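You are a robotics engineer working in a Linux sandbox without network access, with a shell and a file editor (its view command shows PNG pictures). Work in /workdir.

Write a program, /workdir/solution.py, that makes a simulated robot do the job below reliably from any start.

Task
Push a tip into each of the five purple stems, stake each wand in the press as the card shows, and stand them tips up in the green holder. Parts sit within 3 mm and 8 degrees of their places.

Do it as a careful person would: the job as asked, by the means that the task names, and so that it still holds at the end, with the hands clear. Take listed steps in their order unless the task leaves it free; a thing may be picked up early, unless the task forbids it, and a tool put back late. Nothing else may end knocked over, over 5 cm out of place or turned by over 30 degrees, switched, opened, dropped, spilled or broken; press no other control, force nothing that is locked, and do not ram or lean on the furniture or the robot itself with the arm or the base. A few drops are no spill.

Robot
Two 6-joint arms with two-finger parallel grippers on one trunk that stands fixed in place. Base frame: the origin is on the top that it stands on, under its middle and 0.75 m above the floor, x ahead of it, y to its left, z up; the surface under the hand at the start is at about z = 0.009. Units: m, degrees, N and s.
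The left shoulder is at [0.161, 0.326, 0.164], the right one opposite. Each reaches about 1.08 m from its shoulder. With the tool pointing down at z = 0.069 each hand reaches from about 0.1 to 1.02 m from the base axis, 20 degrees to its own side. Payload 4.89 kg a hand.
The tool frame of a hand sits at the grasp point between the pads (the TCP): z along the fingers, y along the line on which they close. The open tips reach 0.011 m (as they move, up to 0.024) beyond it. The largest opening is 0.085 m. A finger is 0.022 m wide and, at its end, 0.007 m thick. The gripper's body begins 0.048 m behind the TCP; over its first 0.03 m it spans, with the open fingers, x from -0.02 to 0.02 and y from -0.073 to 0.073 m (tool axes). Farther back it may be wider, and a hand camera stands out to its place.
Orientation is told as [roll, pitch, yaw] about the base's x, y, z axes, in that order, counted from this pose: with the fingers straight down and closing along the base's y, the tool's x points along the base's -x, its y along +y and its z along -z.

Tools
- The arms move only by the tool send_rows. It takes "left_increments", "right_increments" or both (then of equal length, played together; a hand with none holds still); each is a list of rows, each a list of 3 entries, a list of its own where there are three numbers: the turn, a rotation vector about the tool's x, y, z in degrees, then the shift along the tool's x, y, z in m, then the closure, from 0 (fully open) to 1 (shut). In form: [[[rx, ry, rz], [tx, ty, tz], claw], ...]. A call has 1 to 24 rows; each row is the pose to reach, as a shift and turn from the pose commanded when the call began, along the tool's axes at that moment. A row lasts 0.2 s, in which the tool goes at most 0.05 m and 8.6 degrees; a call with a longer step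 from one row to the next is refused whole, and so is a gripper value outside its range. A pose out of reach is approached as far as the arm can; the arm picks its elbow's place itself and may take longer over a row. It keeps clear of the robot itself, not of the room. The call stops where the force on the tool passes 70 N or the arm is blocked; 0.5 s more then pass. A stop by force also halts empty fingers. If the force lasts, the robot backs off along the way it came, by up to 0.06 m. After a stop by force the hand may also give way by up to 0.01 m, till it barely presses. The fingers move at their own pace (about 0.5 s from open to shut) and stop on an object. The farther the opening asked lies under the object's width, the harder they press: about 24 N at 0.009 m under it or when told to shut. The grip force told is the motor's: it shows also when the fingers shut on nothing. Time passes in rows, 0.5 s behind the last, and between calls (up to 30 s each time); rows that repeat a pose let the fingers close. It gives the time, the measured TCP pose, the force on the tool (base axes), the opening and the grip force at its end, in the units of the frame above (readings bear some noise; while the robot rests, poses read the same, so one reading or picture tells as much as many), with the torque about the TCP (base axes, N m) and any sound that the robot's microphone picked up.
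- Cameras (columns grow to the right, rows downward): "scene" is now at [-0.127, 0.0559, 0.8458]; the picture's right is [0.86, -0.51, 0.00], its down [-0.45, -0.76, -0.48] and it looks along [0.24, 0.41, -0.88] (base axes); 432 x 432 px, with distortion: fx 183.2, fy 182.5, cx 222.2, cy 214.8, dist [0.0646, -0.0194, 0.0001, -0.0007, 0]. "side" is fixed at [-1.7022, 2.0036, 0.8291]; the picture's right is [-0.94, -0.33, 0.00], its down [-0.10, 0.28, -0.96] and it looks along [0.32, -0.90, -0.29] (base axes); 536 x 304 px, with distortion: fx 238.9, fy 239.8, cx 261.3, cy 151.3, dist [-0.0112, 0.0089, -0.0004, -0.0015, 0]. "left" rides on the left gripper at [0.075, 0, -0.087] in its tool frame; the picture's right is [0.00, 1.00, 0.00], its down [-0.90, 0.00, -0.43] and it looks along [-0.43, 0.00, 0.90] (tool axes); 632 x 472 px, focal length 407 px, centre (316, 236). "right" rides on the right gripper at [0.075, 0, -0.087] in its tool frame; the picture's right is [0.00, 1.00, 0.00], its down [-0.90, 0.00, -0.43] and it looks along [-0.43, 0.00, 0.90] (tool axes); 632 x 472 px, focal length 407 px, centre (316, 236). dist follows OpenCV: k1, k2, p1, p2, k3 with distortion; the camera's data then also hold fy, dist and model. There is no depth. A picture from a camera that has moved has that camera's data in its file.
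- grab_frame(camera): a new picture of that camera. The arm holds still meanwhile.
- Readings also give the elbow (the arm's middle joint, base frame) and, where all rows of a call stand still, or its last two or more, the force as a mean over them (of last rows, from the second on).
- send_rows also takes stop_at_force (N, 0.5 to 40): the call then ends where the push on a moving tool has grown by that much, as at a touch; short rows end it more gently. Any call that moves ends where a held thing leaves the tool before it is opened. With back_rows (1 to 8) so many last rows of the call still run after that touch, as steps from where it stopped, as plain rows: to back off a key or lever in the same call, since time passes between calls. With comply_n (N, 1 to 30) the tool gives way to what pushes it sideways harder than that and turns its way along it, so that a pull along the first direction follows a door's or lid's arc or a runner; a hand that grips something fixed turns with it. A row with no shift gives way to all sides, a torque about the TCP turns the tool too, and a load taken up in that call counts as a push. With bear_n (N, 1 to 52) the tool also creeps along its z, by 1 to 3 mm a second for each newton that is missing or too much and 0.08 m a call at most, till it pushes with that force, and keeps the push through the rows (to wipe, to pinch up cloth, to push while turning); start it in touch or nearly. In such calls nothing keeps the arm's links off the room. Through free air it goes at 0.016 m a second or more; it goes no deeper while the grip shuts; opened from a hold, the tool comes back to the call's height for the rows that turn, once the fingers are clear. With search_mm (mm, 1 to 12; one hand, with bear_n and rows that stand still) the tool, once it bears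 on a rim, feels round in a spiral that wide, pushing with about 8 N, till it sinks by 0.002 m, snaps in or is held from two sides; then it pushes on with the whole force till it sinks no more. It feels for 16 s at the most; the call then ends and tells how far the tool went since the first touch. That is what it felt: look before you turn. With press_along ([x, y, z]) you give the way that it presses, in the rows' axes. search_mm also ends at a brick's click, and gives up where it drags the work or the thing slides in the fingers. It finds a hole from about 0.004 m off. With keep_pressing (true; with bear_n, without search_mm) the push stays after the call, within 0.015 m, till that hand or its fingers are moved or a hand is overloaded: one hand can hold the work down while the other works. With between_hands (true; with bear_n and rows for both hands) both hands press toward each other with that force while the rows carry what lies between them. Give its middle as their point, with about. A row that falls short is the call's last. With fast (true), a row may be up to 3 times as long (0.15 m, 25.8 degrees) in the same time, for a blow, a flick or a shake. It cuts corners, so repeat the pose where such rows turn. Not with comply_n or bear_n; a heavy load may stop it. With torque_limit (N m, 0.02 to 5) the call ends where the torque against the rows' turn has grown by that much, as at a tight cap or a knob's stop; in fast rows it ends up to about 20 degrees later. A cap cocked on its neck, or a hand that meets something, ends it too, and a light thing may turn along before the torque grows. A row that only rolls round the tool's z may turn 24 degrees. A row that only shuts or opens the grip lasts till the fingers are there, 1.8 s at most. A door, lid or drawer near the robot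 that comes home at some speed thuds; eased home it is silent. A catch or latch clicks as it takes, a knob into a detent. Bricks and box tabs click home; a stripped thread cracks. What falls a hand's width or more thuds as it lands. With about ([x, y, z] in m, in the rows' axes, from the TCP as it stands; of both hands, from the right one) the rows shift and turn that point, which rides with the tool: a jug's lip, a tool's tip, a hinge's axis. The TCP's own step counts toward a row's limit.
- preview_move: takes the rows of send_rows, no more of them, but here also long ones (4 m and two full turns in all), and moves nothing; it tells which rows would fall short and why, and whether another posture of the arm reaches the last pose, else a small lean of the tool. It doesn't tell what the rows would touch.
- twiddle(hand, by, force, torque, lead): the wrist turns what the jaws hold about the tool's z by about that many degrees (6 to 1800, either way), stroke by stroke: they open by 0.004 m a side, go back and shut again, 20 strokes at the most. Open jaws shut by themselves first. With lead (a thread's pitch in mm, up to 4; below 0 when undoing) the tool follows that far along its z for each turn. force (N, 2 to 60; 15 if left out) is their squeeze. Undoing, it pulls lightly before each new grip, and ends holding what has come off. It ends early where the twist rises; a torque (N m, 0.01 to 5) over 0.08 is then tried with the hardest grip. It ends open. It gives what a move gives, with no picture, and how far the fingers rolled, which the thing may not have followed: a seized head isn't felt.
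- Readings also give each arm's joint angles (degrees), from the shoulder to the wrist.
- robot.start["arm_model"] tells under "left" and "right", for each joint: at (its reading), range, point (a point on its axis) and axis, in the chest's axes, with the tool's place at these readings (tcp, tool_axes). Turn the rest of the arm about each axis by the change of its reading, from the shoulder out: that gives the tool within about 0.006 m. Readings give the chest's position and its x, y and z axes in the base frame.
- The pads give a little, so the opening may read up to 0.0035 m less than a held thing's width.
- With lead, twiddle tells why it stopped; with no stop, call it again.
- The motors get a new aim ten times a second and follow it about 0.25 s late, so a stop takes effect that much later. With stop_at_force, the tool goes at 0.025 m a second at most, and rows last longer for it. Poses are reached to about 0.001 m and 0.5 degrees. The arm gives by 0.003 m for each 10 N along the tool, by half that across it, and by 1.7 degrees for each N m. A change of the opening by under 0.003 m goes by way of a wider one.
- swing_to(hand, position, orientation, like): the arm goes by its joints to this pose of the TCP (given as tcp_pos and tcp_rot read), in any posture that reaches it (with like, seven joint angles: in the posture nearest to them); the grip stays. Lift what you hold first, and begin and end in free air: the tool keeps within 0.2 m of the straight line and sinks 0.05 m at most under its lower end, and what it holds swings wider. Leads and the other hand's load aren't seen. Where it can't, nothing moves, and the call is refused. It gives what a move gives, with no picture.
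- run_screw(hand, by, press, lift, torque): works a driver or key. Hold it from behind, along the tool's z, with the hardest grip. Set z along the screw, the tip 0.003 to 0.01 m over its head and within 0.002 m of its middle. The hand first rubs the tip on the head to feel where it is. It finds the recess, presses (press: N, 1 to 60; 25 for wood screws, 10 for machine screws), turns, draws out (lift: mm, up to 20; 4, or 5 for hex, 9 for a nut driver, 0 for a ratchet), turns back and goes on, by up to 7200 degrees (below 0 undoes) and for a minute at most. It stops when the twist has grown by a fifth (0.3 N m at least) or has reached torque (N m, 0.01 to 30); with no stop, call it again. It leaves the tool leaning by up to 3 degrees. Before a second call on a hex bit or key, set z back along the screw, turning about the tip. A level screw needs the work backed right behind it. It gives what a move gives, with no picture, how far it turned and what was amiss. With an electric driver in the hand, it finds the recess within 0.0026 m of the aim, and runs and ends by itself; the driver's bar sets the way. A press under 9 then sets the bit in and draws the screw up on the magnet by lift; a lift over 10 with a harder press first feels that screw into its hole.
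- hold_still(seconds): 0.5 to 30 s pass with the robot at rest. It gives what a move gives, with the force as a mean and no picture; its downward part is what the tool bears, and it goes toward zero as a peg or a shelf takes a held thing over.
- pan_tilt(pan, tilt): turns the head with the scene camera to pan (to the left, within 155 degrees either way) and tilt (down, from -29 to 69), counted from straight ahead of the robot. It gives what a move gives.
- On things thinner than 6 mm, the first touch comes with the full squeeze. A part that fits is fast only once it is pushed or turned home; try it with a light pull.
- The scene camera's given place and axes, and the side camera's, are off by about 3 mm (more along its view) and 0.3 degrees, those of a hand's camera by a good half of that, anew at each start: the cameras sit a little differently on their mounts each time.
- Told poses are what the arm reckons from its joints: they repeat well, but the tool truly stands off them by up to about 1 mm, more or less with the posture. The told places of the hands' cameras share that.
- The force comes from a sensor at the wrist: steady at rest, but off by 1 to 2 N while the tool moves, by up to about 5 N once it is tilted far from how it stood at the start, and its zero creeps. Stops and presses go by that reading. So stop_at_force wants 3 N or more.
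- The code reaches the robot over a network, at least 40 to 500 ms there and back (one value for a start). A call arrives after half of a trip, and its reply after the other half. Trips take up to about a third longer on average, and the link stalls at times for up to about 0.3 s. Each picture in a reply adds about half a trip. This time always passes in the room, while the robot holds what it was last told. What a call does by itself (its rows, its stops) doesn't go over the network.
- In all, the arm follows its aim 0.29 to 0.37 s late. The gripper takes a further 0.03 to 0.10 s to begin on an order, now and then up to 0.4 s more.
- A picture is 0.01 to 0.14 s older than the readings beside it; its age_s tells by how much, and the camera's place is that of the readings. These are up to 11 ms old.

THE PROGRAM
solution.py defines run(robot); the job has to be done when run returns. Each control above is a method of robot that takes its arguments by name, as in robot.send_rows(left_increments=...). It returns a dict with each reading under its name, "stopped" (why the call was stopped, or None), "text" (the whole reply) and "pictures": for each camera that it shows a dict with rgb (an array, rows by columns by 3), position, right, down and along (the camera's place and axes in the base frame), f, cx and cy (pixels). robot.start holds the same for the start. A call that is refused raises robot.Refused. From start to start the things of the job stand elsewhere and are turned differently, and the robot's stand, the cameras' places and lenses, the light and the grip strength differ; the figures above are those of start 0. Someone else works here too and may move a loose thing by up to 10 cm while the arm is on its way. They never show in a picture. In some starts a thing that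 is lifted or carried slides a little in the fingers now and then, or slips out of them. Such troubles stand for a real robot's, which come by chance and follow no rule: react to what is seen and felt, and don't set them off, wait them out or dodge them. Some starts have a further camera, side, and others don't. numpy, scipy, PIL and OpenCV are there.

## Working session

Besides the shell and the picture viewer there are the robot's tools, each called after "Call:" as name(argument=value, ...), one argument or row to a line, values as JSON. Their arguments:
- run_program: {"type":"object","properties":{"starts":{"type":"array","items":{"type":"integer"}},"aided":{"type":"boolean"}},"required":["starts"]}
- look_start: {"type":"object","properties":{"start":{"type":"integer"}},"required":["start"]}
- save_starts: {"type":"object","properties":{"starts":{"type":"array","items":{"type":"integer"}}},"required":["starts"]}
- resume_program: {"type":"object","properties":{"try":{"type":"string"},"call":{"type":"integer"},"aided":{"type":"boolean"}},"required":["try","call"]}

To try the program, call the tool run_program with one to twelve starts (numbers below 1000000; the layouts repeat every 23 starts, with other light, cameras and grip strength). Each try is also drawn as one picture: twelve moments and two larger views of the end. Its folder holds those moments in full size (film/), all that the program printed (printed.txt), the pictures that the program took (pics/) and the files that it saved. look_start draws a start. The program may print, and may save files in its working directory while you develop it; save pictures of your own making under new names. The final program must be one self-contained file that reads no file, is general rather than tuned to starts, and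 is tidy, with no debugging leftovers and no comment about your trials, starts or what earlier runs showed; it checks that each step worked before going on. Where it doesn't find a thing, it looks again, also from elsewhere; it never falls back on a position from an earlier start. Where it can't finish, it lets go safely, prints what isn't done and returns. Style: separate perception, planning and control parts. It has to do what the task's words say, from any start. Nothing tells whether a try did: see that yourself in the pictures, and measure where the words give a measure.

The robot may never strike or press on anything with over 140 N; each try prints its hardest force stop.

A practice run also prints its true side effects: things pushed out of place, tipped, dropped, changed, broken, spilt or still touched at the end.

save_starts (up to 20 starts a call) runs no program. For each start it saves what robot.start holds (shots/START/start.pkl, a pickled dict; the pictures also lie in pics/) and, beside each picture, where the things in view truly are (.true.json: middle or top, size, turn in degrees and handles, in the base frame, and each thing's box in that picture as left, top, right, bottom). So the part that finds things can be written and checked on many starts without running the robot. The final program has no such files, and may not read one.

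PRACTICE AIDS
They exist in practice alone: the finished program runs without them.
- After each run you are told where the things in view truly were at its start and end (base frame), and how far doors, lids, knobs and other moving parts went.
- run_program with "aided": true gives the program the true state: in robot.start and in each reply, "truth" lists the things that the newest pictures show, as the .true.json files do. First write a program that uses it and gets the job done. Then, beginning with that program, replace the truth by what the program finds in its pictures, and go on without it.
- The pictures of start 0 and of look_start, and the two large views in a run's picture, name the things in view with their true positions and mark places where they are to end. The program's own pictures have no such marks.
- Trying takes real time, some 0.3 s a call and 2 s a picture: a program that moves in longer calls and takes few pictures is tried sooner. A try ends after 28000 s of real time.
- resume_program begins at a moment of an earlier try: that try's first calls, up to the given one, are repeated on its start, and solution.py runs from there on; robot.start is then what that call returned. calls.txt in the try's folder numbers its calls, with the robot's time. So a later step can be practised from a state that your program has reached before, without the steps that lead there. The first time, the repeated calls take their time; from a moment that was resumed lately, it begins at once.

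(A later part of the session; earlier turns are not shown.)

```bash
cd /workdir; cat src/10_head.py src/31_grips.py
```

```text
"""Tip, stake and rack five lip-gloss wands.

Parts: dimensions, geometry, perception, planning, control, the job.
Lengths are in metres; angles are in degrees unless they are joint angles.
"""
import contextlib
import copy
import functools
import itertools
from dataclasses import dataclass, field, replace
from typing import Callable

import cv2
import numpy as np
from scipy import ndimage
from scipy.optimize import differential_evolution, linear_sum_assignment
from scipy.spatial.transform import Rotation

# ======================================================================
# Dimensions
# ======================================================================

X, Y, Z = np.eye(3)
WANDS = 5

# A stem is a cap with a hollow shaft; a tip is a head on a shank.
CAP_R, CAP_LEN = 0.009, 0.021
SHAFT_R, STEM_LEN = 0.00275, 0.054
HEAD_R, HEAD_LEN = 0.0027, 0.022
SHANK_R, SHANK_LEN = 0.0012, 0.006
TIP_LEN = HEAD_LEN + SHANK_LEN
WAND_LEN = STEM_LEN + HEAD_LEN

# The station in its own frame: origin on the bench under the anvil, x toward the stop.
RACK_Y = {"yellow": 0.285, "black": 0.355, "green": -0.285}
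HOLE_X = -0.024 + 0.042 * np.arange(WANDS)
RACK_X, RACK_HALF, RACK_TOP = (-0.045, 0.165), 0.017, 0.020
HOLE_R, HOLE_FLOOR = 0.0100, 0.011
PLATE_TOP, ANVIL_HALF, ANVIL_TOP = 0.010, (0.009, 0.040), 0.051
GROOVE_Y, GROOVE_Z, GROOVE_HALF = 0.015, 0.0457, 0.0037
STOP_X, STOP_HALF, STOP_TOP = 0.0255, 0.022, 0.065
TRIGGER_X, TRIGGER_Y, TRIGGER_TOP = (-0.049, -0.025), (-0.021, 0.027), 0.037
BENCH_EDGE = 0.43
LEVELS = (0, PLATE_TOP, RACK_TOP)
CARD_FOOT, CARD_HALF, CARD_RISE = (0.25, 0.225), 0.18, (0.137, 0.238)
CARD_LINE = (0.008, 0.164, 0.0245)  # the left end of its red line, from the middle of its foot

# Boxes are (x0, x1, y0, y1, z0, z1); tubes are (radius, points).
PRESS_BOXES = [
    (-0.062, 0.124, -0.160, 0.160, 0, PLATE_TOP),
    (-ANVIL_HALF[0], ANVIL_HALF[0], -ANVIL_HALF[1], ANVIL_HALF[1], 0, ANVIL_TOP),
    (STOP_X, STOP_X + 0.005, -STOP_HALF, STOP_HALF, 0, STOP_TOP),
    (STOP_X, 0.110, -0.020, 0.020, 0, 0.022),
    (*TRIGGER_X, *TRIGGER_Y, 0, TRIGGER_TOP),
    (0.168, 0.248, -0.035, 0.035, 0, 0.042),
]
MIRRORED_BOXES = [
    (-0.032, 0.032, 0.080, 0.104, 0, 0.078),
    (-0.058, 0.058, 0.080, 0.104, 0, 0.028),
    (-0.024, 0.024, 0.104, 0.155, 0.02, 0.071),
    (-0.047, 0.021, 0.216, 0.221, 0, 0.068),
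    (-0.047, -0.042, 0.135, 0.221, 0, 0.068),
]
MIRRORED_TUBES = [
    (0.006, [(0, 0.070, GROOVE_Z), (0, 0.080, GROOVE_Z)]),
    (0.001, [(0, 0.040, GROOVE_Z), (0, 0.070, GROOVE_Z)]),
    (0.0128, [(0, 0.155, GROOVE_Z), (0, 0.181, GROOVE_Z)]),
    (0.0098, [(0, 0.181, GROOVE_Z), (0, 0.206, GROOVE_Z)]),
    (0.005, [(0, 0.218, GROOVE_Z), (0, 0.223, GROOVE_Z)]),
    (0.009, [(0.019, 0.115, 0.07), (0.019, 0.115, 0.102)]),
    (0.009, [(0.019, 0.146, 0.07), (0.019, 0.146, 0.102)]),
    (0.006, [(0.019, 0.146, 0.080), (0.057, 0.171, 0.085), (0.093, 0.171, 0.087), (0.126, 0.162, 0.078),
             (0.150, 0.143, 0.067), (0.176, 0.100, 0.050), (0.191, 0.065, 0.036), (0.197, 0.035, 0.026)]),
    (0.006, [(0.019, 0.115, 0.080), (0.056, 0.140, 0.084), (0.078, 0.142, 0.088), (0.107, 0.137, 0.085),
             (0.132, 0.127, 0.074), (0.151, 0.103, 0.059), (0.167, 0.071, 0.040), (0.177, 0.035, 0.026)]),
]
SUPPLY_TUBES = [
    (0.006, [(0.207, -0.043, 0.012), (0.221, -0.066, 0.011), (0.229, -0.090, 0.007), (0.208, -0.138, 0.005),
             (0.200, -0.164, 0.009), (0.202, -0.180, 0.014), (0.211, -0.197, 0.018), (0.232, -0.200, 0.016)]),
    (0.006, [(0.296, -0.199, 0.013), (0.321, -0.199, 0.008), (0.352, -0.206, 0.004)]),
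]
ROOM_BOXES = [
    (-0.45, 0.45, -2.0, 0.6, -0.1, 0),
    (0.37, 0.60, -2.0, 2.0, 0, 2.0),
    (0.198, 0.270, -0.212, -0.188, 0.036, 0.054),
    (0.230, 0.300, -0.214, -0.186, 0, 0.054),
    (0.235, 0.285, -0.232, -0.168, 0, 0.008),
    (-0.09, 0.25, -1.2, -0.32, 0, 0.030),
    (-0.07, 0.18, -1.2, -0.48, 0, 0.090),
    (0.20, 0.40, -1.2, -0.47, 0, 0.300),
]

# The gripper.
FULL_GAP = 0.085
PAD_HALF, PAD_THICK, PAD_LEN = 0.011, 0.007, 0.0375
TOOL_DOWN = np.diag([-1.0, 1.0, -1.0])


# ======================================================================
# Geometry
# ======================================================================

def norm(v):
    return np.linalg.norm(v, axis=-1)


def unit(v):
    v = np.asarray(v, float)
    return v / np.maximum(norm(v), 1e-12)[..., None]


def lattice(*ranges):
    return np.array(list(itertools.product(*ranges)), float)


def heading(angle):
    return np.array([np.cos(np.radians(angle)), np.sin(np.radians(angle)), 0.0])


def bearing_of(v):
    return np.degrees(np.arctan2(v[1], v[0]))


def turn(axis, angle):
    return Rotation.from_rotvec(unit(axis) * np.radians(angle)).as_matrix()


def angle_between(a, b):
    return np.degrees(np.arccos(np.clip(unit(a) @ unit(b), -1, 1)))


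def across(axis):
    """Two unit vectors square to the axis and to each other; the first is level unless the axis is upright."""
    first = unit(np.cross(axis, X) if abs(axis[2]) > 0.9 else np.cross(Z, axis))
    return first, np.cross(axis, first)


@dataclass(frozen=True, eq=False)
class Pose:
    p: np.ndarray
    R: np.ndarray

    def apply(self, points):
        return np.asarray(points, float) @ self.R.T + self.p

    def local(self, points):
        return (np.asarray(points, float) - self.p) @ self.R

    def inverse(self):
        return Pose(-self.p @ self.R, self.R.T)

    def __mul__(self, other):
        return Pose(self.apply(other.p), self.R @ other.R)

    def shifted(self, shift):
        return Pose(self.p + shift, self.R)

    def rotvec(self):
        return Rotation.from_matrix(self.R).as_rotvec(degrees=True)

    @staticmethod
    def of(numbers):
        """From a shift and a rotation vector."""
        return Pose(np.array(numbers[:3], float), Rotation.from_rotvec(numbers[3:], degrees=True).as_matrix())


def between(start, goal, share):
    twist = Rotation.from_rotvec(share * (start.inverse() * goal).rotvec(), degrees=True)
    return Pose(start.p + share * (goal.p - start.p), start.R @ twist.as_matrix())


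def straight_line(start, goal, step=0.006):
    return [between(start, goal, share) for share in np.linspace(0, 1, 2 + int(norm(goal.p - start.p) / step))]


@dataclass(frozen=True, eq=False)
class Rod:
    """Where a stem, a tip or a wand is: the middle of its lower end, and the way it points."""
    foot: np.ndarray
    axis: np.ndarray

    def at(self, length):
        return self.foot + np.multiply.outer(length, self.axis)

    def moved(self, pose):
        return Rod(pose.apply(self.foot), pose.R @ self.axis)

    @property
    def lean(self):
        return angle_between(self.axis, Z)


def rod_frame(rod):
    """The frame with z along the rod; where that isn't upright, x is level and y points up."""
    return Pose(rod.foot, np.column_stack([*across(rod.axis), rod.axis]))


CAMERA_MOUNT = Pose(np.array([0.075, 0.0, -0.087]), turn(Y, -25.5) @ turn(Z, 90))


def finger_reach(gap):
    """How far the finger ends lie beyond the TCP at this opening."""
    return np.sqrt(0.0575 ** 2 - (gap / 2 - 0.0057) ** 2) - 0.033


def segment_distance(points, starts, ends):
    """Distances from n points to m segments, n by m."""
    along = ends - starts
    offset = points[:, None] - starts
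    share = np.clip((offset * along).sum(-1) / np.maximum((along * along).sum(-1), 1e-12), 0, 1)
    return norm(offset - share[..., None] * along)


def press_boxes():
    return PRESS_BOXES + MIRRORED_BOXES + [(a, b, -d, -c, e, f) for a, b, c, d, e, f in MIRRORED_BOXES]


def press_tubes(station):
    """Capsules (start, end, radius) round the pins, the cylinders and the hoses."""
    tubes = SUPPLY_TUBES + MIRRORED_TUBES + [(radius, np.multiply(way, (1, -1, 1))) for radius, way in MIRRORED_TUBES]
    return [(station.apply(a), station.apply(b), radius) for radius, way in tubes for a, b in zip(way, way[1:])]


def box_distance(points, boxes):
    """Signed distances from n points to m upright boxes, n by m."""
    out = np.maximum(boxes[:, 0::2] - points[:, None], points[:, None] - boxes[:, 1::2])
    return norm(np.maximum(out, 0)) + np.minimum(out.max(-1), 0)


NARROW_ROLLS = (0, -12, 12)
WIDE_ROLLS = NARROW_ROLLS + (-24, 24, -36, 36, -50, 50)


def finger_end_pose(point, axes, gap):
    """The pose that puts the middle between the finger ends at the point."""
    return Pose(point - finger_reach(gap) * axes[:, 2], axes)


def height_over_trigger(pose):
    """How far the ends of the fingers that hold a cap are above the trigger; the pose is in the station's frame."""
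    ends = pose.apply(lattice(np.linspace(-PAD_HALF, PAD_HALF, 100), [0], [finger_reach(2 * CAP_R)]))
    return ends[ends[:, 0] < TRIGGER_X[1], 2].min(initial=ends[:, 2].max()) - TRIGGER_TOP


@functools.lru_cache(None)
def rolled(angle):
    return Pose(np.zeros(3), turn(Z, angle))


@dataclass(frozen=True, eq=False)
class Grip:
    """How the fingers hold a rod: the tool's pose in the rod's frame, and how far it may roll round a lying one."""
    tool: Pose
    width: float
    opening: float
    cost: float
    rolls: tuple = NARROW_ROLLS

    def poses(self, rod, rolls=None):
        """The grip from all round an upright rod, or from above a lying one."""
        frame, angles = rod_frame(rod), range(0, 360, 15) if abs(rod.axis[2]) > 0.86 else rolls or self.rolls
        return [pose for angle in angles for pose in [frame * rolled(angle) * self.tool] if pose.R[2, 2] < 0.01]

    @property
    def fingers(self):
        return self.tool.apply(finger_points(self.width))

    @property
    def frees(self):
        """Whether it only serves to take a part out of a tight spot."""
        return self.rolls == WIDE_ROLLS


def slanted_axes(slant):
    """Tool axes in a rod's frame. At slant 0 the fingers come end on over its top, at 90 square to it; above 0 the
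    camera is on the side of its top, below 0 on the side of its foot."""
    cos, sin = heading(abs(slant))[:2]
    closing, ahead = (X if slant < 0 else -X), -sin * Y - cos * Z
    return np.c_[np.cross(closing, ahead), closing, ahead]


def side_grip(slant, along, beyond, width, opening, cost):
    """The grip that has the middle of the finger ends so far along the rod and so far beyond its axis."""
    return Grip(finger_end_pose(along * Z - beyond * Y, slanted_axes(slant), width), width, opening, cost)


def shaft_grips(rod):
    """Grips on the shaft with which a stem or a wand can be stood in a hole."""
    slants, best = ((0, 15, 30, 45, 60), 0) if rod.lean < 30 else ((15, 25, 35, 45, 55, 65, 75), rod.lean / 2)
    places = [(0.036, 0, 0.021, 0), (0.036, 0, 0.013, 0.6)]
    places += [(0.046, aside, 0.0105, 1.2 + 50 * abs(aside)) for aside in ((0, -0.005, 0.005) if rod.lean < 30 else (0,))]
    grips = []
    for slant, side, (along, aside, opening, cost) in itertools.product(slants, (1, -1), places):
        cos, sin = heading(slant)[:2]
        beyond = min(0.004 * sin, 0.0065 - PAD_HALF * cos) if rod.lean > 60 else 0.002 * sin + aside
        if (slant or side > 0) and (slant < 20 or not aside):
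            grips.append(side_grip(side * slant, along, beyond, 2 * SHAFT_R, opening,
                                   abs(slant - best) / 50 + 0.2 * (side > 0 and slant > 20) + cost))
    return grips


def cap_grips():
    """Grips on the cap that keep the fingers off the trigger while the wand lies in the press."""
    grips = []
    for slant in (60, 55, 50, 45, 40):
        cos, sin = heading(slant)[:2]
        start, corner = (0.0138, 0.0182) if slant == 60 else (0.0145, 0.007 / cos)
        ahead = corner - PAD_HALF
        grips.append(side_grip(slant, start + ahead * sin, ahead * cos, 2 * CAP_R, 0.028, (60 - slant) / 60))
    return grips


def staking_grips():
    """Grips on the cap, so deep that the fingers trip the trigger just as the wand lies flat in the groove."""
    return [side_grip(70, 0.0206, 0.0070, 2 * CAP_R, 0.028, 0), side_grip(66, 0.0203, 0.0057, 2 * CAP_R, 0.028, 0.8)]


def tip_grips(rod):
    """Grips on a tip's head that leave its shank free."""
    if rod.lean < 30:
        return [side_grip(slant, 0.013 + 0.005 * sin, 0.002 * sin, 2 * HEAD_R, 0.015, abs(slant) / 40 + 0.1 * (slant > 0))
                for slant in (0, 10, -10, 20, -20, 30, -30, 45, -45, 60, -60) for sin in [abs(heading(slant)[1])]]
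    return [side_grip(side * slant, 0.020 - 0.002 * cos, 0.0015 - PAD_HALF * cos, 2 * HEAD_R, opening,
                      (90 - slant) / 30 + 0.2 * (side < 0) + cost)
            for slant in (90, 85, 75, 65, 55, 45) for cos in [heading(slant)[0]] for side in (1, -1)
            for opening, cost in ((0.015, 0), (0.010, 0.6))]


def any_grip(length, slant, skew, along, aside, depth):
    """The grip on any spot of a part; a skewed one turns the part as the fingers close. They are so far aside from
    the spot and reach so far beyond it."""
    axes, marks = turn(Y, skew) @ slanted_axes(slant), np.linspace(0, length, 40)
    radii = np.where((marks < CAP_LEN + 0.001) & (length != TIP_LEN), CAP_R, SHAFT_R)
    end = along * Z + axes @ (aside, 0, depth)
    x, y, z = ((np.outer(marks, Z) - end) @ axes).T
    within = np.maximum(np.abs(x) - PAD_HALF - radii * norm(axes[:2, 0]), z - radii * norm(axes[:2, 2])) < 0.001
    width, span = 2 * np.interp(along, marks, radii), 2 * (np.abs(y) + radii)[within].max()
    return Grip(finger_end_pose(end, axes, width), width, min(round(span + 0.005, 3), FULL_GAP),
                40 * abs(aside) + 40 * (span - width) + 9 * (2 * radii[within].max() > width + 0.002), WIDE_ROLLS)


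def squared(hold):
    """The held rod once the pads have turned it into the plane between them."""
    along, axis = np.clip(-hold.foot[1] / (hold.axis[1] + 1e-9), 0, WAND_LEN), unit(hold.axis * (1, 0, 1))
    return Rod(hold.at(along) - along * axis, axis)


def loose_grips(rod, length):
    """Grips with which a part can be taken out of a tight spot: from the side, or by its two ends."""
    if length == TIP_LEN:
        spots, depths = [(0.017, 0), (0.009, 0.4), (0.024, 0.6)], [(0.0015, 0)]
        spans, skews = [(TIP_LEN, 0.0012), (TIP_LEN, 0)], range(-80, 81, 10)
    else:
        spots = [(0.0105, 0), (0.003, 0.5), (0.018, 0.4), (0.034, 0.2), (0.050, 0.7)] + [(0.066, 1.5)] * (length == WAND_LEN)
        depths, spans, skews = [(0.005, 0), (0.0025, 1.0)], [(CAP_LEN, -0.004), (length, 0.003)], (0, -10, 10)
    grips = []
    for (along, cost), (depth, shallow), aside, slant in itertools.product(
            spots, depths, (0, -0.008, 0.008), [-0.1, *range(-180, 181, 5)]):
        grip = any_grip(length, slant, 0, along, aside, depth)
        if grip.cost < 1:
            grips.append(replace(grip, cost=grip.cost + abs(abs(slant) - rod.lean) / 60 + cost + shallow))
    for (span, depth), skew, aside, side in itertools.product(spans, skews, (0, -0.005, 0.005, -0.0098, 0.0098), (1, -1)):
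        axes, width = turn(Y, skew) @ np.c_[side * X, side * Z, -Y], np.abs(heading(skew)) @ (span, 2 * HEAD_R, 0)
        grips.append(Grip(finger_end_pose(span / 2 * Z + axes @ (aside, 0, depth), axes, width), width, width + 0.007,
                          0.8 + 10 * span + 40 * abs(aside) + 0.5 * (depth == 0) + abs(heading(2 * skew)[1]), WIDE_ROLLS))
    return grips


@dataclass(frozen=True, eq=False)
class Goal:
    """Where a part is to go. grips(rod) gives the grips that serve, targets(grip) pairs of rod and cost.
    With no targets, the part is only to be gripped."""
    grips: Callable
    targets: Callable = None


@dataclass(frozen=True, eq=False)
class Transfer:
    """How a part is moved: the grip, the direction from which the hand comes, the tool's poses at both ends,
    and where the part is let go."""
    cost: float
    grip: Grip = None
    approach: np.ndarray = None
    pick: Pose = None
    place: Pose = None
    target: Rod = None


def plan_transfer(arm, obstacles, start, rod, goal, failed=()):
    """The easiest transfer of the rod to the goal, or None. Grips like those that have failed count as hard."""
    def likeness(pose):
        return sum(np.exp(-norm(pose.p - other.p) / 0.02 - norm((pose.R - other.R).ravel())) for other in failed)

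    best = Transfer(np.inf)
    for grip in sorted(goal.grips(rod), key=lambda grip: grip.cost):
        if grip.cost + 0.3 >= best.cost:
            break
        planner = Planner(arm, obstacles, grip.opening)
        picks = [Transfer(cost + grip.cost + 0.5 * planner.travel(start, pose) + 3 * likeness(pose), grip, way, pose)
                 for pose in planner.fitting(grip.poses(rod))
                 for cost, way in [planner.approach(pose, grip.frees)] if cost < best.cost]
        easiest = min(picks + [best], key=lambda pick: pick.cost)
        if goal.targets is None:
            best = easiest
        for target, extra in goal.targets(grip) if easiest.cost < best.cost else ():
            for place in grip.poses(target, NARROW_ROLLS) if easiest.cost + extra < best.cost else ():
                cost = extra + planner.cost(place)
                for pick in picks if easiest.cost + cost < best.cost else ():
                    total = cost + pick.cost + planner.travel(pick.pick, place)
                    if total < best.cost:
                        best = replace(pick, cost=total, place=place, target=target)
    return best if best.grip else None


def plan_fishing(arm, obstacles, rod, length, tries):
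    """A transfer without a place, for a part that none of the usual grips reaches: any grip that fits in; or None."""
    def taking(values):
        grip = any_grip(length, *values[1:])
        pose = rod_frame(rod) * level_pose((0, 0, 0, values[0])) * grip.tool
        planner, back = Planner(arm, obstacles, grip.opening), -pose.R[:, 2]
        room = min(planner.rooms(pose)) if back[2] > 0 else back[2] - 1
        for distance in (0.01, 0.025, HOVER) if room > -0.003 else ():
            room = min(room, max(min(planner.rooms(raised(pose, distance, back))), -0.003))
        return room, Transfer(grip.cost - 400 * values[5] - 1000 * min(room, 0.0015) - 200 * min(room, 0.005), grip, back, pose)

    bounds = [(-180, 180) if abs(rod.axis[2]) > 0.6 else (-70, 70), (-180, 180), (-65, 65),
              (0.007 if length == TIP_LEN else 0.003, length - 0.004), (-0.008, 0.008), (0.001 + length / 70, 0.005)]
    for seed in range(3 * tries, 3 * tries + 3):
        room, transfer = taking(differential_evolution(lambda values: taking(values)[1].cost, bounds, maxiter=50, popsize=12,
                                                       tol=0, seed=seed, polish=False).x)
        log("   fishing", round(room * 1000, 1), round(transfer.cost, 2), gd(transfer.grip))  # dev
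        if room > 0.0003 and transfer.cost < 5:
            return transfer
    return None
```

```bash
cd /workdir; cat src/32_world.py src/40_hand.py
```

```text
@dataclass(eq=False)
class Part:
    rod: Rod
    length: float
    staked: bool = False
    lost: bool = False
    attempts: int = 0
    dead_ends: int = 0
    failed_grips: list = field(default_factory=list)


def reclaim(parts, rods):
    """Puts the lost ones of the parts at the nearest of the rods. Gives the rods that are left over."""
    lost = [part for part in parts if part.lost]
    distances = np.reshape([norm(rod.foot - part.rod.foot) for part in lost for rod in rods], (len(lost), len(rods)))
    rows, columns = linear_sum_assignment(distances)
    for row, column in zip(rows, columns):
        lost[row].rod, lost[row].lost = rods[column], False
    return [rod for column, rod in enumerate(rods) if column not in columns]


class World:
    """What is known of the station and the parts."""

    def __init__(self, arm, station, body):
        self.arm, self.body = arm, body
        self.station, self.card = station, station * Pose(np.r_[CARD_FOOT, 0] - 0.04 * X, np.eye(3))
        self.stems, self.tips, self.stem_count = [], [], WANDS
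        self.seeds = itertools.count()

    def all_known(self):
        return len(self.stems) == self.stem_count and not any(part.lost for part in self.stems + self.tips)

    def give_up_lost(self):
        self.stems, self.tips = ([part for part in parts if not part.lost] for parts in (self.stems, self.tips))
        self.stem_count = len(self.stems)

    def rack(self, colour):
        return self.station * Pose(RACK_Y[colour] * Y, np.eye(3))

    def holes(self, colour):
        """Where parts stand in the rack."""
        floor = RACK_TOP - SHANK_LEN if colour == "black" else HOLE_FLOOR
        return [Rod(self.rack(colour).apply((x, 0, floor)), Z) for x in HOLE_X]

    def groove(self):
        """Where a wand lies in the press."""
        return Rod(np.array([STOP_X - WAND_LEN, GROOVE_Y, GROOVE_Z]), X).moved(self.station)

    def stands_in(self, part, colour):
        return not part.lost and part.rod.lean < 6 and any(
            norm(part.rod.foot - hole.foot) < 0.003 for hole in self.holes(colour))

    def finished(self, part):
        return part.staked and self.stands_in(part, "green")

    def in_press(self, rod):
        groove = self.groove()
        return norm(rod.foot - groove.foot) < 0.012 and angle_between(rod.axis, groove.axis) < 12

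    def capsules(self, *without):
        return [capsule for part in self.stems + self.tips if part not in without and not part.lost
                for capsule in part_capsules(part.rod, part.length)]

    def obstacles(self, *without):
        return Obstacles(self.station, self.card, self.body + self.capsules(*without))

    def free_holes(self, colour, without=None):
        others = Capsules(self.body + self.capsules(without))
        return [hole for hole in self.holes(colour) if others.distance(hole.at([0.012, 0.025])).min() > CAP_R + 0.002]

    def standing(self, holes):
        """The goal of standing a stem or a wand in one of the holes, rather an early one."""
        def targets(grip):
            short = max(RACK_TOP - HOLE_FLOOR + 0.0015 - grip.fingers[:, 2].min(), 0.0015)
            return [(Rod(hole.at(short), Z), 0.25 * k) for k, hole in enumerate(holes)]

        return Goal(lambda rod: cap_grips() if self.in_press(rod) else shaft_grips(rod), targets)

    def laying(self):
        """The goal of holding a wand over the groove, tip down and a little short of the stop."""
        rod = Rod(self.groove().at(-0.0025) + 0.008 * Z, self.station.R @ turn(Y, 2) @ X)
        return Goal(lambda _: staking_grips(), lambda _: [(rod, 0)])

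    @staticmethod
    def tipping(stem):
        return Goal(tip_grips, lambda grip: [(Rod(stem.rod.at(STEM_LEN - SHANK_LEN), Z), 0)])

    def plan(self, start, part, goal):
        return plan_transfer(self.arm, self.obstacles(part), start, part.rod, goal, part.failed_grips)

    def clear_spots(self, part):
        """Places on the bench where the part can lie with room round it, the roomiest first."""
        obstacles, spots = self.obstacles(part), []
        places = self.station.apply(lattice(np.arange(-0.16, 0.23, 0.03), np.arange(-0.24, BENCH_EDGE - 0.07, 0.02), [0.024]))
        places = places[(obstacles.distance(places) > 0.0238) & (norm((places - self.arm.base)[:, :2]) > 0.18)]
        height = 0.001 + (HEAD_R if part.length == TIP_LEN else CAP_R)
        for place, angle in itertools.product(places, range(0, 360, 30)):
            rod = Rod(place - 0.015 * heading(angle), heading(angle))
            if obstacles.distance(rod.at(np.linspace(0, part.length, 5))).min() > 0.0238:
                room = obstacles.distance(rod.at([-0.03, 0.03, 0.09]) + 0.056 * Z).min()
                spots.append((room - 0.05 * norm(place - part.rod.foot), Rod(np.r_[rod.foot[:2], height], rod.axis)))
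        return [rod for _, rod in sorted(spots, key=lambda spot: -spot[0])]

    def plan_freeing(self, start, part, goal):
        """A transfer that lays the part where it can be taken up for the goal, or else at least be gripped with ease."""
        def easiest(grips):
            return sorted(grips, key=lambda grip: grip.cost)[:8]

        lying, spots = Rod(np.zeros(3), X), self.clear_spots(part)
        direct, handy = easiest(goal.grips(lying)), easiest(loose_grips(lying, part.length))
        return (self.plan(start, part, self.freeing(start, part, spots, Goal(lambda _: direct, goal.targets)))
                or self.plan(start, part, self.freeing(start, part, spots, Goal(lambda _: handy))))

    def plan_fishing(self, part):
        return plan_fishing(self.arm, self.obstacles(part), part.rod, part.length, next(self.seeds))

    def freeing(self, start, part, spots, sequel):
        """The goal of laying the part on one of the spots from which it can be taken on to the sequel."""
        obstacles = self.obstacles(part)

        @functools.lru_cache(None)
        def onward(spot):
            transfer = plan_transfer(self.arm, obstacles, start, Rod(spot.foot - 0.001 * Z, spot.axis), sequel)
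            return transfer.cost if transfer else np.inf

        def targets(grip):
            planner = Planner(self.arm, obstacles, grip.opening)
            reached = (spot for spot in spots if any(planner.cost(pose) < 1 for pose in grip.poses(spot, [0])))
            useful = (spot for spot in itertools.islice(reached, 60) if onward(spot) < 3)
            return [(spot, 0.3 * onward(spot)) for spot in itertools.islice(useful, 2)]

        return Goal(lambda rod: loose_grips(rod, part.length), targets)

    def setting_down(self, planner, start, part, hold):
        """Poses that have the held part, tilted as it is, a little above a clear spot."""
        rod = hold.moved(start)
        for spot in self.clear_spots(part):
            pose = Pose(start.p, turn(Z, bearing_of(spot.axis) - bearing_of(rod.axis)) @ start.R)
            ends = hold.moved(pose).at(np.array([0, part.length]))
            pose = pose.shifted(np.r_[(spot.at(part.length / 2) - ends.mean(0))[:2], 0.03 - ends[:, 2].min()])
            if planner.cost(pose.shifted(-0.012 * Z)) < 1:
                yield pose

    def reserved_grip(self, start, part, loose):
        """Of the grips that would get the stem if the other loose ones were gone, the best, as a transfer."""
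        obstacles = self.obstacles(*loose)
        return (plan_transfer(self.arm, obstacles, start, part.rod, Goal(shaft_grips))
                or plan_transfer(self.arm, obstacles, start, part.rod, Goal(lambda rod: loose_grips(rod, STEM_LEN))))

    def harmless_holes(self, part, reserved):
        """The free yellow holes in which the stem would be least in the way of the reserved grips."""
        def harm(hole):
            obstacles = Obstacles(self.station, self.card, part_capsules(hole, STEM_LEN))
            return sum(Planner(self.arm, obstacles, transfer.grip.opening).cost(transfer.pick, transfer.approach) == np.inf
                       for other, transfer in reserved.items() if transfer and other is not part)

        harms = {hole: harm(hole) for hole in self.free_holes("yellow", part)}
        return [hole for hole in harms if harms[hole] == min(harms.values())]

    def plan_racking(self, start, loose):
        """Which of the loose stems to move next, and how. Those in tight spots go first, while there is most room."""
        reserved = {part: self.reserved_grip(start, part, loose) for part in loose}
        order = sorted(filter(reserved.get, loose), key=lambda part: part.attempts - reserved[part].cost - part.rod.lean / 45)
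        for part in order:
            goal = self.standing(self.harmless_holes(part, reserved))
            transfer = (self.plan_freeing if reserved[part].grip.frees else self.plan)(start, part, goal)
            if transfer and (transfer.grip.frees or transfer.cost < reserved[part].cost + 1.3):
                return part, transfer
        for plan, part in itertools.product((self.plan, self.plan_freeing), order):
            transfer = plan(start, part, self.standing(self.free_holes("yellow", part)))
            if transfer:
                return part, transfer
        return loose[0], None


# ======================================================================
# Control
# ======================================================================

class Setback(Exception):
    """A step didn't work; the job looks again and goes on from what it sees."""


class DeadEnd(Setback):
    """No grip reaches the part as things stand now."""


def spaced(path, step, twist, eased=False):
    """Poses along the path that lie no more than the step and the twist apart."""
    costs = [max(norm(b.p - a.p) / step, norm((a.inverse() * b).rotvec()) / twist, 1e-9) for a, b in zip(path, path[1:])]
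    marks = np.r_[0, np.cumsum(costs)]
    strides = np.ones(int(np.ceil(marks[-1])))
    if eased and marks[-1] > 0.2:
        strides = np.r_[0.4, strides[1:], 0.5, 0.2]
    places = np.interp(np.cumsum(strides) / strides.sum() * marks[-1], marks, range(len(path)))
    return [between(path[k], path[k + 1], place - k) for place in places for k in [min(int(place), len(path) - 2)]]


class Hand:
    """One arm's hand: sends it along poses and keeps its last readings.

    Rows count from the commanded pose, which the robot doesn't tell and changes when it stops early. So aim is an
    estimate of it, and doubt the covariance of that estimate's shift and turn."""

    PLAY = np.diag([0.0005] * 3 + [np.radians(0.2)] * 3) ** 2

    def __init__(self, robot, side):
        self.robot, self.side, self.reply = robot, side, robot.start
        self.aim, self.doubt = self.pose, 0.1 * self.PLAY
        self.closure = float(np.clip(1 - self.gap / FULL_GAP, 0, 1))
        self.heard = ""

    def reading(self, name):
        return np.array(self.reply[f"{self.side}_{name}"], float)

    @property
    def pose(self):
        axes = Rotation.from_euler("xyz", self.reading("tcp_rot"), degrees=True).as_matrix() @ TOOL_DOWN
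        return Pose(self.reading("tcp_pos"), axes)

    @property
    def gap(self):
        return float(np.clip(self.reading("finger_gap"), 0, FULL_GAP))

    @property
    def force(self):
        return self.reading("force")

    def send(self, poses, **options):
        """One row for each pose. Tells why the hand stopped early: "touch", "loss", "block" or "limit"; else None."""
        for first in range(0, len(poses), 24):
            start, batch = self.aim, poses[first:first + 24]
            steps = [start.inverse() * pose for pose in batch]
            rows = [[step.rotvec().tolist(), step.p.tolist(), self.closure] for step in steps]
            self.reply = self.robot.send_rows(**{self.side + "_increments": rows}, **options)
            self.heard += " ".join(line for line in self.reply["text"].splitlines() if line.startswith("heard"))
            self.aim, stopped = batch[-1], self.reply["stopped"]
            lever = np.block([[np.eye(3), np.cross(self.aim.p - start.p, np.eye(3))], [np.zeros((3, 3)), np.eye(3)]])
            self.doubt = lever @ self.doubt @ lever.T
            if stopped and "as was asked" in stopped:
                line = [pose for a, b in zip([start] + batch, batch) for pose in straight_line(a, b, 0.0001)]
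                self.aim = line[np.argmin(norm(np.array([pose.p for pose in line]) - self.pose.p))]
                self.doubt[:3, :3] += self.PLAY[:3, :3]
                return "touch"
            miss = self.aim.inverse() * self.pose
            if stopped or "out of reach" in self.reply["text"] or norm(miss.p) > 0.008 or norm(miss.rotvec()) > 4:
                log("STOP", stopped, self.force, self.pose.p - self.aim.p, [k for k in self.reply["text"].splitlines() if "reach" in k])  # dev
                self.aim, self.doubt = self.pose, 16 * self.PLAY
                return "limit" if not stopped else "loss" if "left the tool" in stopped else "block"
        return None

    def follow(self, legs, step=0.035):
        """Through free air along the legs, easing into and out of each, and to rest."""
        stop = self.send([pose for leg in legs for pose in spaced(leg, step, 8.0, eased=True)] + [legs[-1][-1]] * 2)
        return stop or self.correct_aim()

    def correct_aim(self):
        """Draws the estimate toward the pose in which the hand has come to rest in free air."""
        pose, gain = self.pose, self.doubt @ np.linalg.inv(self.doubt + self.PLAY)
        error = gain @ np.r_[pose.p - self.aim.p, Rotation.from_matrix(pose.R @ self.aim.R.T).as_rotvec()]
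        log("   aim", ((pose.p - self.aim.p) * 1000).round(2), Rotation.from_matrix(pose.R @ self.aim.R.T).as_rotvec(degrees=True).round(2), (error[:3] * 1000).round(2))  # dev
        self.aim = Pose(self.aim.p + error[:3], Rotation.from_rotvec(error[3:]).as_matrix() @ self.aim.R)
        self.doubt -= gain @ self.doubt

    def move(self, pose, step=0.012, rest=0, **options):
        """Straight to the pose, by no more than the step in a row, with some rows of rest at the end."""
        return self.send(spaced([self.aim, pose], step, 4.0) + [pose] * rest, **options)

    def shift(self, shift, **options):
        return self.move(self.aim.shifted(shift), **options)

    def grip(self, *gaps):
        """Sets the opening to each of the gaps in turn."""
        rows = [[[0, 0, 0], [0, 0, 0], 1 - gap / FULL_GAP] for gap in gaps]
        self.reply, self.closure = self.robot.send_rows(**{self.side + "_increments": rows}), rows[-1][-1]

    def squeeze(self):
        self.grip(0, 0)

    def nip(self):
        """Closes step by step till the fingers press gently on something."""
        for gap in np.r_[np.arange(self.gap - 0.0035, 0.0035, -0.0035), 0]:
            self.grip(gap, gap)
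            if self.reading("grasp_force") > 4:
                break

    def pinch(self, width, opening):
        """Holds a thin part lightly, so that it doesn't jump. The fingers come from the opening, and were shut before."""
        self.grip(width - 0.0007, width - 0.0007)
        if self.reading("grasp_force") < 2:
            self.grip(opening)
            self.grip(width - 0.001, width - 0.001)
```

```bash
cd /workdir; cat src/41_mover.py src/42_skills.py
```

```text
class Mover:
    """Moves the hand, with what it holds, among the things of the world, and takes its pictures."""

    def __init__(self, hand, world):
        self.hand, self.world = hand, world
        self.mount = CAMERA_MOUNT
        self.part = self.hold = None

    def planner(self, gap=None, caution=0.0):
        load = part_capsules(self.hold, self.part.length) if self.part else ()
        return Planner(self.world.arm, self.world.obstacles(self.part), self.hand.gap if gap is None else gap, load, caution)

    def check(self, stop=None):
        """Passes a touch on, and raises a setback if the part has left the fingers or the arm was blocked."""
        if self.part and (stop == "loss" or self.hand.gap < 0.0015):
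            self.forget()
            raise Setback("the part slipped out of the fingers")
        if stop in ("block", "limit"):
            raise Setback("the arm was blocked")
        return stop == "touch"

    def forget(self):
        self.part.rod, self.part.lost = self.hold.moved(self.hand.pose), True
        self.part = self.hold = None

    def reach(self, goal):
        """Goes to the pose if there is a free way to it; a wider one, if the robot finds it too near to itself."""
        for caution in (0, 0.006, 0.012):
            legs = self.planner(caution=caution).way(self.hand.aim, goal)
            stop = legs and self.hand.follow(legs, 0.022 if self.part else 0.035)
            if stop != "limit":
                self.check(stop)
                return bool(legs)
        return False

    def go(self, goal):
        if not self.reach(goal):
            raise Setback("there is no free way")

    def move(self, pose, **options):
        return self.check(self.hand.move(pose, **options))

    def withdraw(self, rises, way=Z):
        """Takes the hand away by these distances in turn, as far as there is room for the held part."""
        planner, start = self.planner(), self.hand.aim
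        least = min(planner.load_room(start), 0) - 0.001
        poses = (raised(start, rise, way) for rise in rises)
        self.check(self.hand.send(list(itertools.takewhile(lambda pose: planner.load_room(pose) > least, poses))))

    def foot(self):
        """Where the lower end of the held part is."""
        return self.hand.pose.apply(self.hold.foot)

    def line_up(self, pose, tolerance):
        """Comes down to the pose, always in the same way, till the joints' friction is made up for."""
        goal = pose.apply(self.hold.foot)
        for _ in range(4):
            start = pose.shifted((0.001, 0.001, 0.004))
            rows = spaced([self.hand.aim, start], 0.012, 4.0) + [start] + spaced([start, pose], 0.002, 4.0) + [pose]
            self.check(self.hand.send(rows))
            miss = goal - self.foot()
            log("   line", (miss * 1000).round(2))  # dev
            if norm(miss[:2]) < tolerance:
                break
            pose = pose.shifted(0.85 * miss)

    def look(self):
        picture = self.hand.robot.grab_frame(camera=self.hand.side)["pictures"][self.hand.side]
        view = View(picture, self.hand.pose, self.hand.gap)
        view.camera = view.tool * self.mount
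        record(self, picture, view)  # dev
        return view

    def look_at(self, target, bearing, tilt, distance):
        """A list with one view of a point of the station, or an empty one where the arm finds no pose for it."""
        station = self.world.station
        poses = self.planner(FULL_GAP).lookouts(station.apply(target), bearing + station.rotvec()[2], tilt, distance)
        if not any(self.reach(pose) for pose in itertools.islice(poses, 5)):
            return []
        if self.hand.closure > 0:
            self.hand.grip(FULL_GAP)
        return [self.look()]

    def glances(self):
        """Views from where the hand is, and then from a little way off."""
        start = self.hand.aim
        yield self.look()
        for shift in ((0, 0.03, -0.01), (0, -0.03, -0.01), (0, 0, -0.04), (-0.04, 0, -0.03)):
            pose = start.shifted(start.R @ shift)
            if self.planner().clearance(pose) > 0.005 and self.reach(pose):
                yield self.look()


class Surveyor:
    """Takes the views from which the station, the camera's mount and the parts are found."""

    # Each look is a point of the station, and the camera's bearing, tilt and distance from it.
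    ROUND = [((0.08, 0.30, 0.02), 180, 25, 0.30), ((0.06, 0.29, 0.02), 135, 42, 0.21), ((0.03, 0.30, 0.02), 90, 25, 0.28),
             ((0.03, 0.30, 0.02), 0, 25, 0.27), ((0.05, 0.31, 0.02), -90, 25, 0.27)]
    GREEN = ((0.06, -0.285, 0.02), 90, 25, 0.22)

    def __init__(self, mover):
        self.mover, self.world = mover, mover.world
        self.swings = itertools.cycle((0, 40, -40, 110, -110))

    def survey(self):
        mover, world = self.mover, self.world
        green = mover.look_at(*self.GREEN)
        views = [view for look in self.ROUND for view in mover.look_at(*look)]
        world.station = sight_station(green + views) or world.station
        rack = self._calibrate(views, green, world.rack("yellow"), 2.0)
        holder, support = fit_fixture(green, "green", world.rack("green"), (0.006, 0.001, 0.0002, 0.3),
                                      (20, 10, 4, 2)) if green else (None, 0)
        if support < 0.5:
            raise Setback("the green holder isn't to be seen")
        left = unit((rack.p - holder.p) * (1, 1, 0))
        self._calibrate(views, green, Pose(rack.p * (1, 1, 0), np.c_[np.cross(left, Z), left, Z]), 0.02)
        world.card = find_card(views, world.station) or world.card
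        world.stems, world.tips = [], [Part(hole, TIP_LEN) for hole in world.holes("black")]
        self.update(views)

    def _calibrate(self, views, others, rack, turn_spread):
        mount, rack, support = calibrate(views, rack, turn_spread) if len(views) > 2 else (None, None, 0)
        if support < 0.6:
            raise Setback("the yellow rack isn't to be seen")
        log("calibrated", rack.p.round(4), round(support, 2), ((CAMERA_MOUNT.inverse() * mount).p * 1000).round(2))  # dev
        self.mover.mount, self.world.station = mount, rack * Pose(-RACK_Y["yellow"] * Y, np.eye(3))
        for view in views + others:
            view.camera = view.tool * mount
        return rack

    def update(self, views):
        """Matches the stems and tips in these views with the known ones."""
        views = [view.screen(self.world.station) for view in views]
        self._update_stems(views)
        self._update_tips(views)

    def _update_stems(self, views):
        """A known stem that doesn't show counts as moved only if one too many shows elsewhere."""
        world = self.world
        found = find_stems(views, world.card, any(part.length == WAND_LEN for part in world.stems))
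        known = [part for part in world.stems if not part.lost]
        new = [rod for rod in found if all(norm(rod.at(CAP_LEN / 2) - part.rod.at(CAP_LEN / 2)) > CAP_R for part in known)]
        for part in self.absent(views, known)[:max(len(known) + len(new) - world.stem_count, 0)]:
            part.lost = True
        world.stems += [Part(rod, STEM_LEN) for rod in reclaim(world.stems, new)[:world.stem_count - len(world.stems)]]

    def absent(self, views, parts):
        """Those of the stems at whose places the views show no purple, the clearest case first."""
        shadows = [Shadow(view, self.world.card) for view in views]
        votes = {part: sum(shadow.vote(part.rod) for shadow in shadows) for part in parts}
        return sorted((part for part in parts if votes[part] < -1.2), key=votes.get)

    def _update_tips(self, views):
        world = self.world

        def support(hole, unseen):
            return fit_tip(views, hole, (0.0003,) * 3 + (0.5,) * 3, RACK_TOP + 0.001)[1].support(unseen=unseen)

        for tip in world.tips:
            tip.lost |= world.stands_in(tip, "black") and support(tip.rod, 1) < 0.15
        if any(tip.lost for tip in world.tips):
            reclaim(world.tips, [hole for hole in world.free_holes("black") if support(hole, 0) > 0.6])
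        if any(tip.lost for tip in world.tips):
            fixtures = Obstacles(world.station, world.card, world.body)
            reclaim(world.tips, [rod for rod in find_tips(views, world.body + world.capsules())
                                 if fixtures.distance(rod.at([0.018, TIP_LEN])).min() > 0.0005])

    def search(self):
        """Looks over the bench, beginning where a lost part was last, till all parts are known.
        Each search looks from other sides than the one before."""
        world, swing = self.world, next(self.swings)
        spots = list(lattice((-0.10, 0.04, 0.18), (0.37, 0.23, 0.07, -0.09, -0.25, -0.39), [0.01])) + list(
            lattice([0.30], (-0.05, -0.25), [0.01]))
        last = [world.station.local(part.rod.foot) * (1, 1, 0) + 0.01 * Z for part in world.stems + world.tips if part.lost]
        first = last[0] if last else world.station.local(world.rack("yellow").p)
        for spot in last + sorted(spots, key=lambda spot: norm(spot - first)):
            if not world.all_known():
                self.update([view for bearing, tilt in ((0, 15), (70, 30), (-70, 30))
                             for view in self.mover.look_at(spot, bearing + swing, tilt, 0.24)])

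    def inspect(self):
        """Looks whether the finished wands still stand in the green holder, and so takes the hand away from them."""
        views = [view for bearing in (60, 120) for view in self.mover.look_at(self.GREEN[0], bearing, 35, 0.28)]
        for part in self.absent(views, [part for part in self.world.stems if self.world.stands_in(part, "green")]):
            part.lost = True


class Handler:
    """Takes parts up and puts them in their places. Each step checks its outcome and raises a setback if it failed."""

    def __init__(self, mover):
        self.mover, self.hand, self.world = mover, mover.hand, mover.world

    def see(self, part, rod):
        """Looks whether the stem is at this rod and notes where exactly."""
        for view in self.mover.glances():
            view = view if self.world.in_press(rod) else view.screen(self.world.station)
            found = refit_stem(view, rod, part.length == WAND_LEN)
            part.rod, part.lost = found or rod, found is None
            if found:
                return
        raise Setback("a stem isn't where it should be")

    def hover(self, part, transfer):
        """Brings the open fingers over the part and looks at it once more. Gives the pose in which to grip it."""
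        mover, hand, opening, planned = self.mover, self.hand, transfer.grip.opening, part.rod
        if hand.gap > opening + 0.004:
            hand.grip(opening)
        above = raised(transfer.pick, HOVER, transfer.approach)
        mover.go(above)
        if part.length == TIP_LEN:
            hand.grip(0, opening)
        else:
            if abs(hand.gap - opening) > 0.001:
                hand.grip(opening)
            if not transfer.grip.frees or shows(mover.look().screen(self.world.station), planned):
                self.see(part, planned)
        if norm(hand.aim.p - above.p) > 0.001:
            mover.go(above)
        return carried(transfer.pick, planned, part.rod)

    def pick(self, part, transfer):
        mover, hand, grip, way = self.mover, self.hand, transfer.grip, transfer.approach
        log("pick", self.world.station.local(part.rod.foot).round(3), part.rod.axis.round(2), gd(grip), "->", transfer.target and self.world.station.local(transfer.target.foot).round(3), round(transfer.cost, 2))  # dev
        part.failed_grips.append(transfer.pick)
        hand.heard = ""
        pose = self.hover(part, transfer)
        mover.move(raised(pose, 0.03, way))
        if mover.move(pose, step=0.005, rest=1, stop_at_force=5) or self.feel_ground(part):
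            log("   met", ((hand.pose.p - pose.p) * 1000).round(1), hand.force)  # dev
            if (hand.pose.p - pose.p) @ unit(way) > 0.001:
                self.back_off(part, transfer, "the fingers met something on their way")
            mover.move(raised(hand.aim, 0.0007, way), rest=1)
        if not self.close_on(part, grip):
            self.back_off(part, transfer, "the fingers didn't get the part")
        log("   gap", hand.gap, ((hand.pose.p - pose.p) * 1000).round(2), hand.reading("grasp_force"))  # dev
        meant, got = (part.rod.moved(tool.inverse()) for tool in (pose, hand.pose))
        mover.part, mover.hold = part, Rod(np.where(Y, meant.foot, got.foot), unit(np.where(Y, meant.axis, got.axis)))
        mover.withdraw((0.002, 0.005, 0.009, 0.014, 0.022, 0.03), way)
        part.failed_grips.pop()

    def feel_ground(self, part):
        """Lowers the fingers on to what a fallen tip lies on, as it is too thin to be gripped by sight alone."""
        return part.length == TIP_LEN and abs(part.rod.axis[2]) < 0.3 and self.mover.move(
            self.hand.aim.shifted(-0.0035 * Z), step=0.0005, stop_at_force=3)

    def close_on(self, part, grip):
        """Closes the fingers. Tells whether they have the part; one that is only being freed may lie askew."""
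        hand = self.hand
        if part.length == TIP_LEN and grip.frees:
            hand.nip()
            return hand.gap > 0.0015
        if self.world.stands_in(part, "black") and part.length == TIP_LEN:
            hand.pinch(grip.width, grip.opening)
        else:
            hand.squeeze()
        return -0.002 < hand.gap - grip.width < (np.inf if grip.frees else 0.003)

    def back_off(self, part, transfer, reason):
        if self.hand.gap < transfer.grip.opening - 0.003:
            self.hand.grip(transfer.grip.opening)
        self.mover.move(raised(self.hand.aim, HOVER, transfer.approach))
        part.lost = True
        raise Setback(reason)

    def bring(self, transfer, height):
        """Carries the held stem to so far above its target and sees how it sits in the fingers. Gives the view."""
        mover = self.mover
        mover.go(raised(transfer.place, height))
        view = mover.look()
        mover.hold, slid = fit_held_stem(view, mover.hold, mover.part.length == WAND_LEN)
        if slid or abs(self.hand.gap - transfer.grip.width) > 0.003:
            raise Setback("the part has slid in the fingers")
        return view

    def placing_pose(self, transfer, target):
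        """The pose near the planned one that puts the part on the target, as it now sits in the fingers."""
        pose = carried(transfer.place, self.mover.hold.moved(transfer.place), target, transfer.place.R[:, 1])
        if min(self.mover.planner(transfer.grip.opening).rooms(pose)) < -0.0015:
            raise Setback("the part sits too badly in the fingers")
        return pose

    def release(self, opening):
        self.hand.grip(opening)
        self.mover.forget()
        self.mover.withdraw((0.004, 0.012, 0.024, 0.036, HOVER, HOVER, HOVER))

    def feel_in(self, pose, height, slack, offsets):
        """Lowers the part from this height to the pose, at one offset after another, till it gets within the slack."""
        mover, goal = self.mover, pose.apply(self.mover.hold.foot)
        for offset in offsets:
            mover.line_up(pose.shifted(height * Z + offset), 0.0006)
            touched = mover.move(self.hand.aim.shifted((goal - mover.foot()) * Z), step=0.001, stop_at_force=4)
            log("   down", touched, ((mover.foot() - goal) * 1000).round(2), self.hand.force)  # dev
            if not touched or mover.foot()[2] < goal[2] + slack or "snap" in self.hand.heard:
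                return True
        return False

    def stand(self, part, transfer, colour):
        """Stands the stem or wand in a hole of the rack."""
        mover = self.mover
        hole = min(self.world.holes(colour), key=lambda rod: norm(rod.foot - transfer.target.foot))
        self.pick(part, transfer)
        shift = fixture_shift(self.bring(transfer, 0.022), self.world.station, colour)
        target = Rod(transfer.target.foot + shift, Z)
        pose = self.placing_pose(transfer, target)
        rim = RACK_TOP - target.foot[2]
        if not self.feel_in(pose, rim + 0.002, rim - 0.003, probes(0.0012)):
            raise Setback("the cap doesn't go into the hole")
        self.release(transfer.grip.opening)
        self.see(part, hole)
        if not self.world.stands_in(part, colour):
            part.lost = True
            raise Setback("the cap doesn't sit in the hole")

    def lay_aside(self, part, transfer):
        """Lays the part on a clear spot; where it comes to rest is left to be seen."""
        self.pick(part, transfer)
        self.mover.go(raised(transfer.place, 0.022))
        self.mover.move(transfer.place, step=0.003, stop_at_force=4)
        self.release(transfer.grip.opening)

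    def fish(self, part, transfer):
        """Draws the part out of a tight spot, however it then sits in the fingers, and sets it down."""
        self.pick(part, transfer)
        self.mover.hold = squared(self.mover.hold)
        self.put_down()

    def push_tip(self, tip, stem, transfer):
        """Pushes the tip fully home in the stem. It comes straight down from high up, as it may have slid in the fingers."""
        mover, hand = self.mover, self.hand
        self.pick(tip, transfer)
        mover.go(raised(transfer.place, 0.026))
        self.see(stem, stem.rod)
        pose = self.placing_pose(transfer, Rod(stem.rod.at(STEM_LEN - SHANK_LEN), Z))
        mover.line_up(pose.shifted((SHANK_LEN + 0.014) * Z), 0.0005)
        entered = hand.aim.shifted(-(SHANK_LEN + 0.011) * Z)
        mover.move(hand.aim.shifted(-0.012 * Z), step=0.002, stop_at_force=4)
        mover.look()  # dev
        if "snap" not in hand.heard and not self.feel_in(pose.shifted(0.0025 * Z), 0.0055, 0.0015, probes(0.0009)):
            raise Setback("the tip doesn't go into the stem")
        touched = mover.move(hand.aim.shifted(-0.0075 * Z), step=0.0007, stop_at_force=10)
        log("   home", touched, ((hand.pose.p - pose.p) * 1000).round(2), hand.force, hand.heard)  # dev
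        if "snap" not in hand.heard:
            self.push_harder(entered, transfer.grip)
        self.release(transfer.grip.opening)
        if "snap" not in hand.heard:
            raise Setback("the tip didn't snap home")
        self.world.tips.remove(tip)
        stem.length = WAND_LEN

    def push_harder(self, pose, grip):
        """Takes the tip that sticks in the stem anew, with the full squeeze, and pushes it on."""
        self.hand.grip(grip.opening)
        self.mover.move(pose, step=0.003, rest=1)
        self.hand.squeeze()
        self.mover.check()
        touched = self.mover.move(pose.shifted(-0.010 * Z), step=0.0007, stop_at_force=15)
        log("   harder", touched, ((self.hand.pose.p - pose.p) * 1000).round(2), self.hand.force, self.hand.heard)  # dev

    def stake(self, wand, transfer):
        """Takes the wand through its one stroke. It is held meanwhile, as a loose one may jump out of the groove."""
        self.pick(wand, transfer)
        shift = fixture_shift(self.bring(transfer, HOVER), self.world.station, "press")
        self.bring(transfer, 0.014)
        press, groove = self.world.station.shifted(shift), self.world.groove()
        self.lay_in_groove(transfer, press, Rod(transfer.target.foot + shift, transfer.target.axis))
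        self.slide_to_stop(Rod(groove.foot + shift, groove.axis))
        self.strike(wand, press)
        self.release(transfer.grip.opening)
        self.see(wand, groove)

    def lay_in_groove(self, transfer, press, target):
        """Lowers the wand into the left groove till the fingers are just above the trigger."""
        pose = self.placing_pose(transfer, target)
        pose = raised(pose, 0.0012 - height_over_trigger(press.inverse() * pose))
        if not self.feel_in(pose, 0.008, 0.0015, [step * press.R[:, 1] for step in (0, -0.0008, 0.0008, -0.0016, 0.0016)]):
            raise Setback("the wand doesn't go into the groove")

    def slide_to_stop(self, groove):
        """Slides the wand forward till its tip is felt to bear on the stop, just where it should."""
        mover, hand, rest = self.mover, self.hand, self.hand.force
        short = (groove.foot - mover.foot()) @ groove.axis
        for step in [(short + 0.0008) * groove.axis - 0.001 * Z] + [0.0006 * groove.axis] * 6:
            mover.move(hand.aim.shifted(step), step=0.0007, rest=1, stop_at_force=12)
            log("   stop", ((mover.foot() - groove.foot) * 1000).round(2), (hand.force - rest).round(1))  # dev
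            if (rest - hand.force) @ groove.axis > 3.5 and -0.001 < (mover.foot() - groove.foot) @ groove.axis < 0.003:
                return
        raise Setback("the tip doesn't meet the stop")

    def strike(self, wand, press):
        """Presses the trigger with the fingers till it clicks, and lets it up again."""
        mover, hand, start = self.mover, self.hand, self.hand.aim
        height, hand.heard = height_over_trigger(press.inverse() * hand.pose), ""
        for depth in np.arange(0.0022, 0.007, 0.0006):
            stop = hand.move(raised(start, -height - depth), step=0.0007, stop_at_force=15)
            log("   strike", round(depth * 1000, 1), round(1000 * height_over_trigger(press.inverse() * hand.pose), 1), hand.force, hand.heard, live(hand.reply, press))  # dev
            wand.staked = "click" in hand.heard or height_over_trigger(press.inverse() * hand.pose) < -0.0013
            mover.check(stop)
            if "click" in hand.heard or hand.force[2] > 20:
                break
        mover.move(raised(start, 0.0005 - height).shifted(-0.0008 * press.R[:, 0]), step=0.001, rest=1)
        if not wand.staked:
            raise Setback("the trigger doesn't go down")

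    def put_down(self):
        """Sets whatever is held down gently, on a clear spot if one can be reached."""
        mover, hand = self.mover, self.hand
        poses = self.world.setting_down(mover.planner(hand.gap + 0.010), hand.aim, mover.part, mover.hold)
        if not any(mover.reach(pose) for pose in itertools.islice(poses, 6)):
            print("No clear spot is within reach; the part is set down where it is.")
        depth = mover.hold.moved(hand.aim).at(np.array([0, mover.part.length]))[:, 2].min() + 0.005
        hand.shift(-depth * Z, step=0.002, stop_at_force=4)
        self.release(min(hand.gap + 0.010, FULL_GAP))
```

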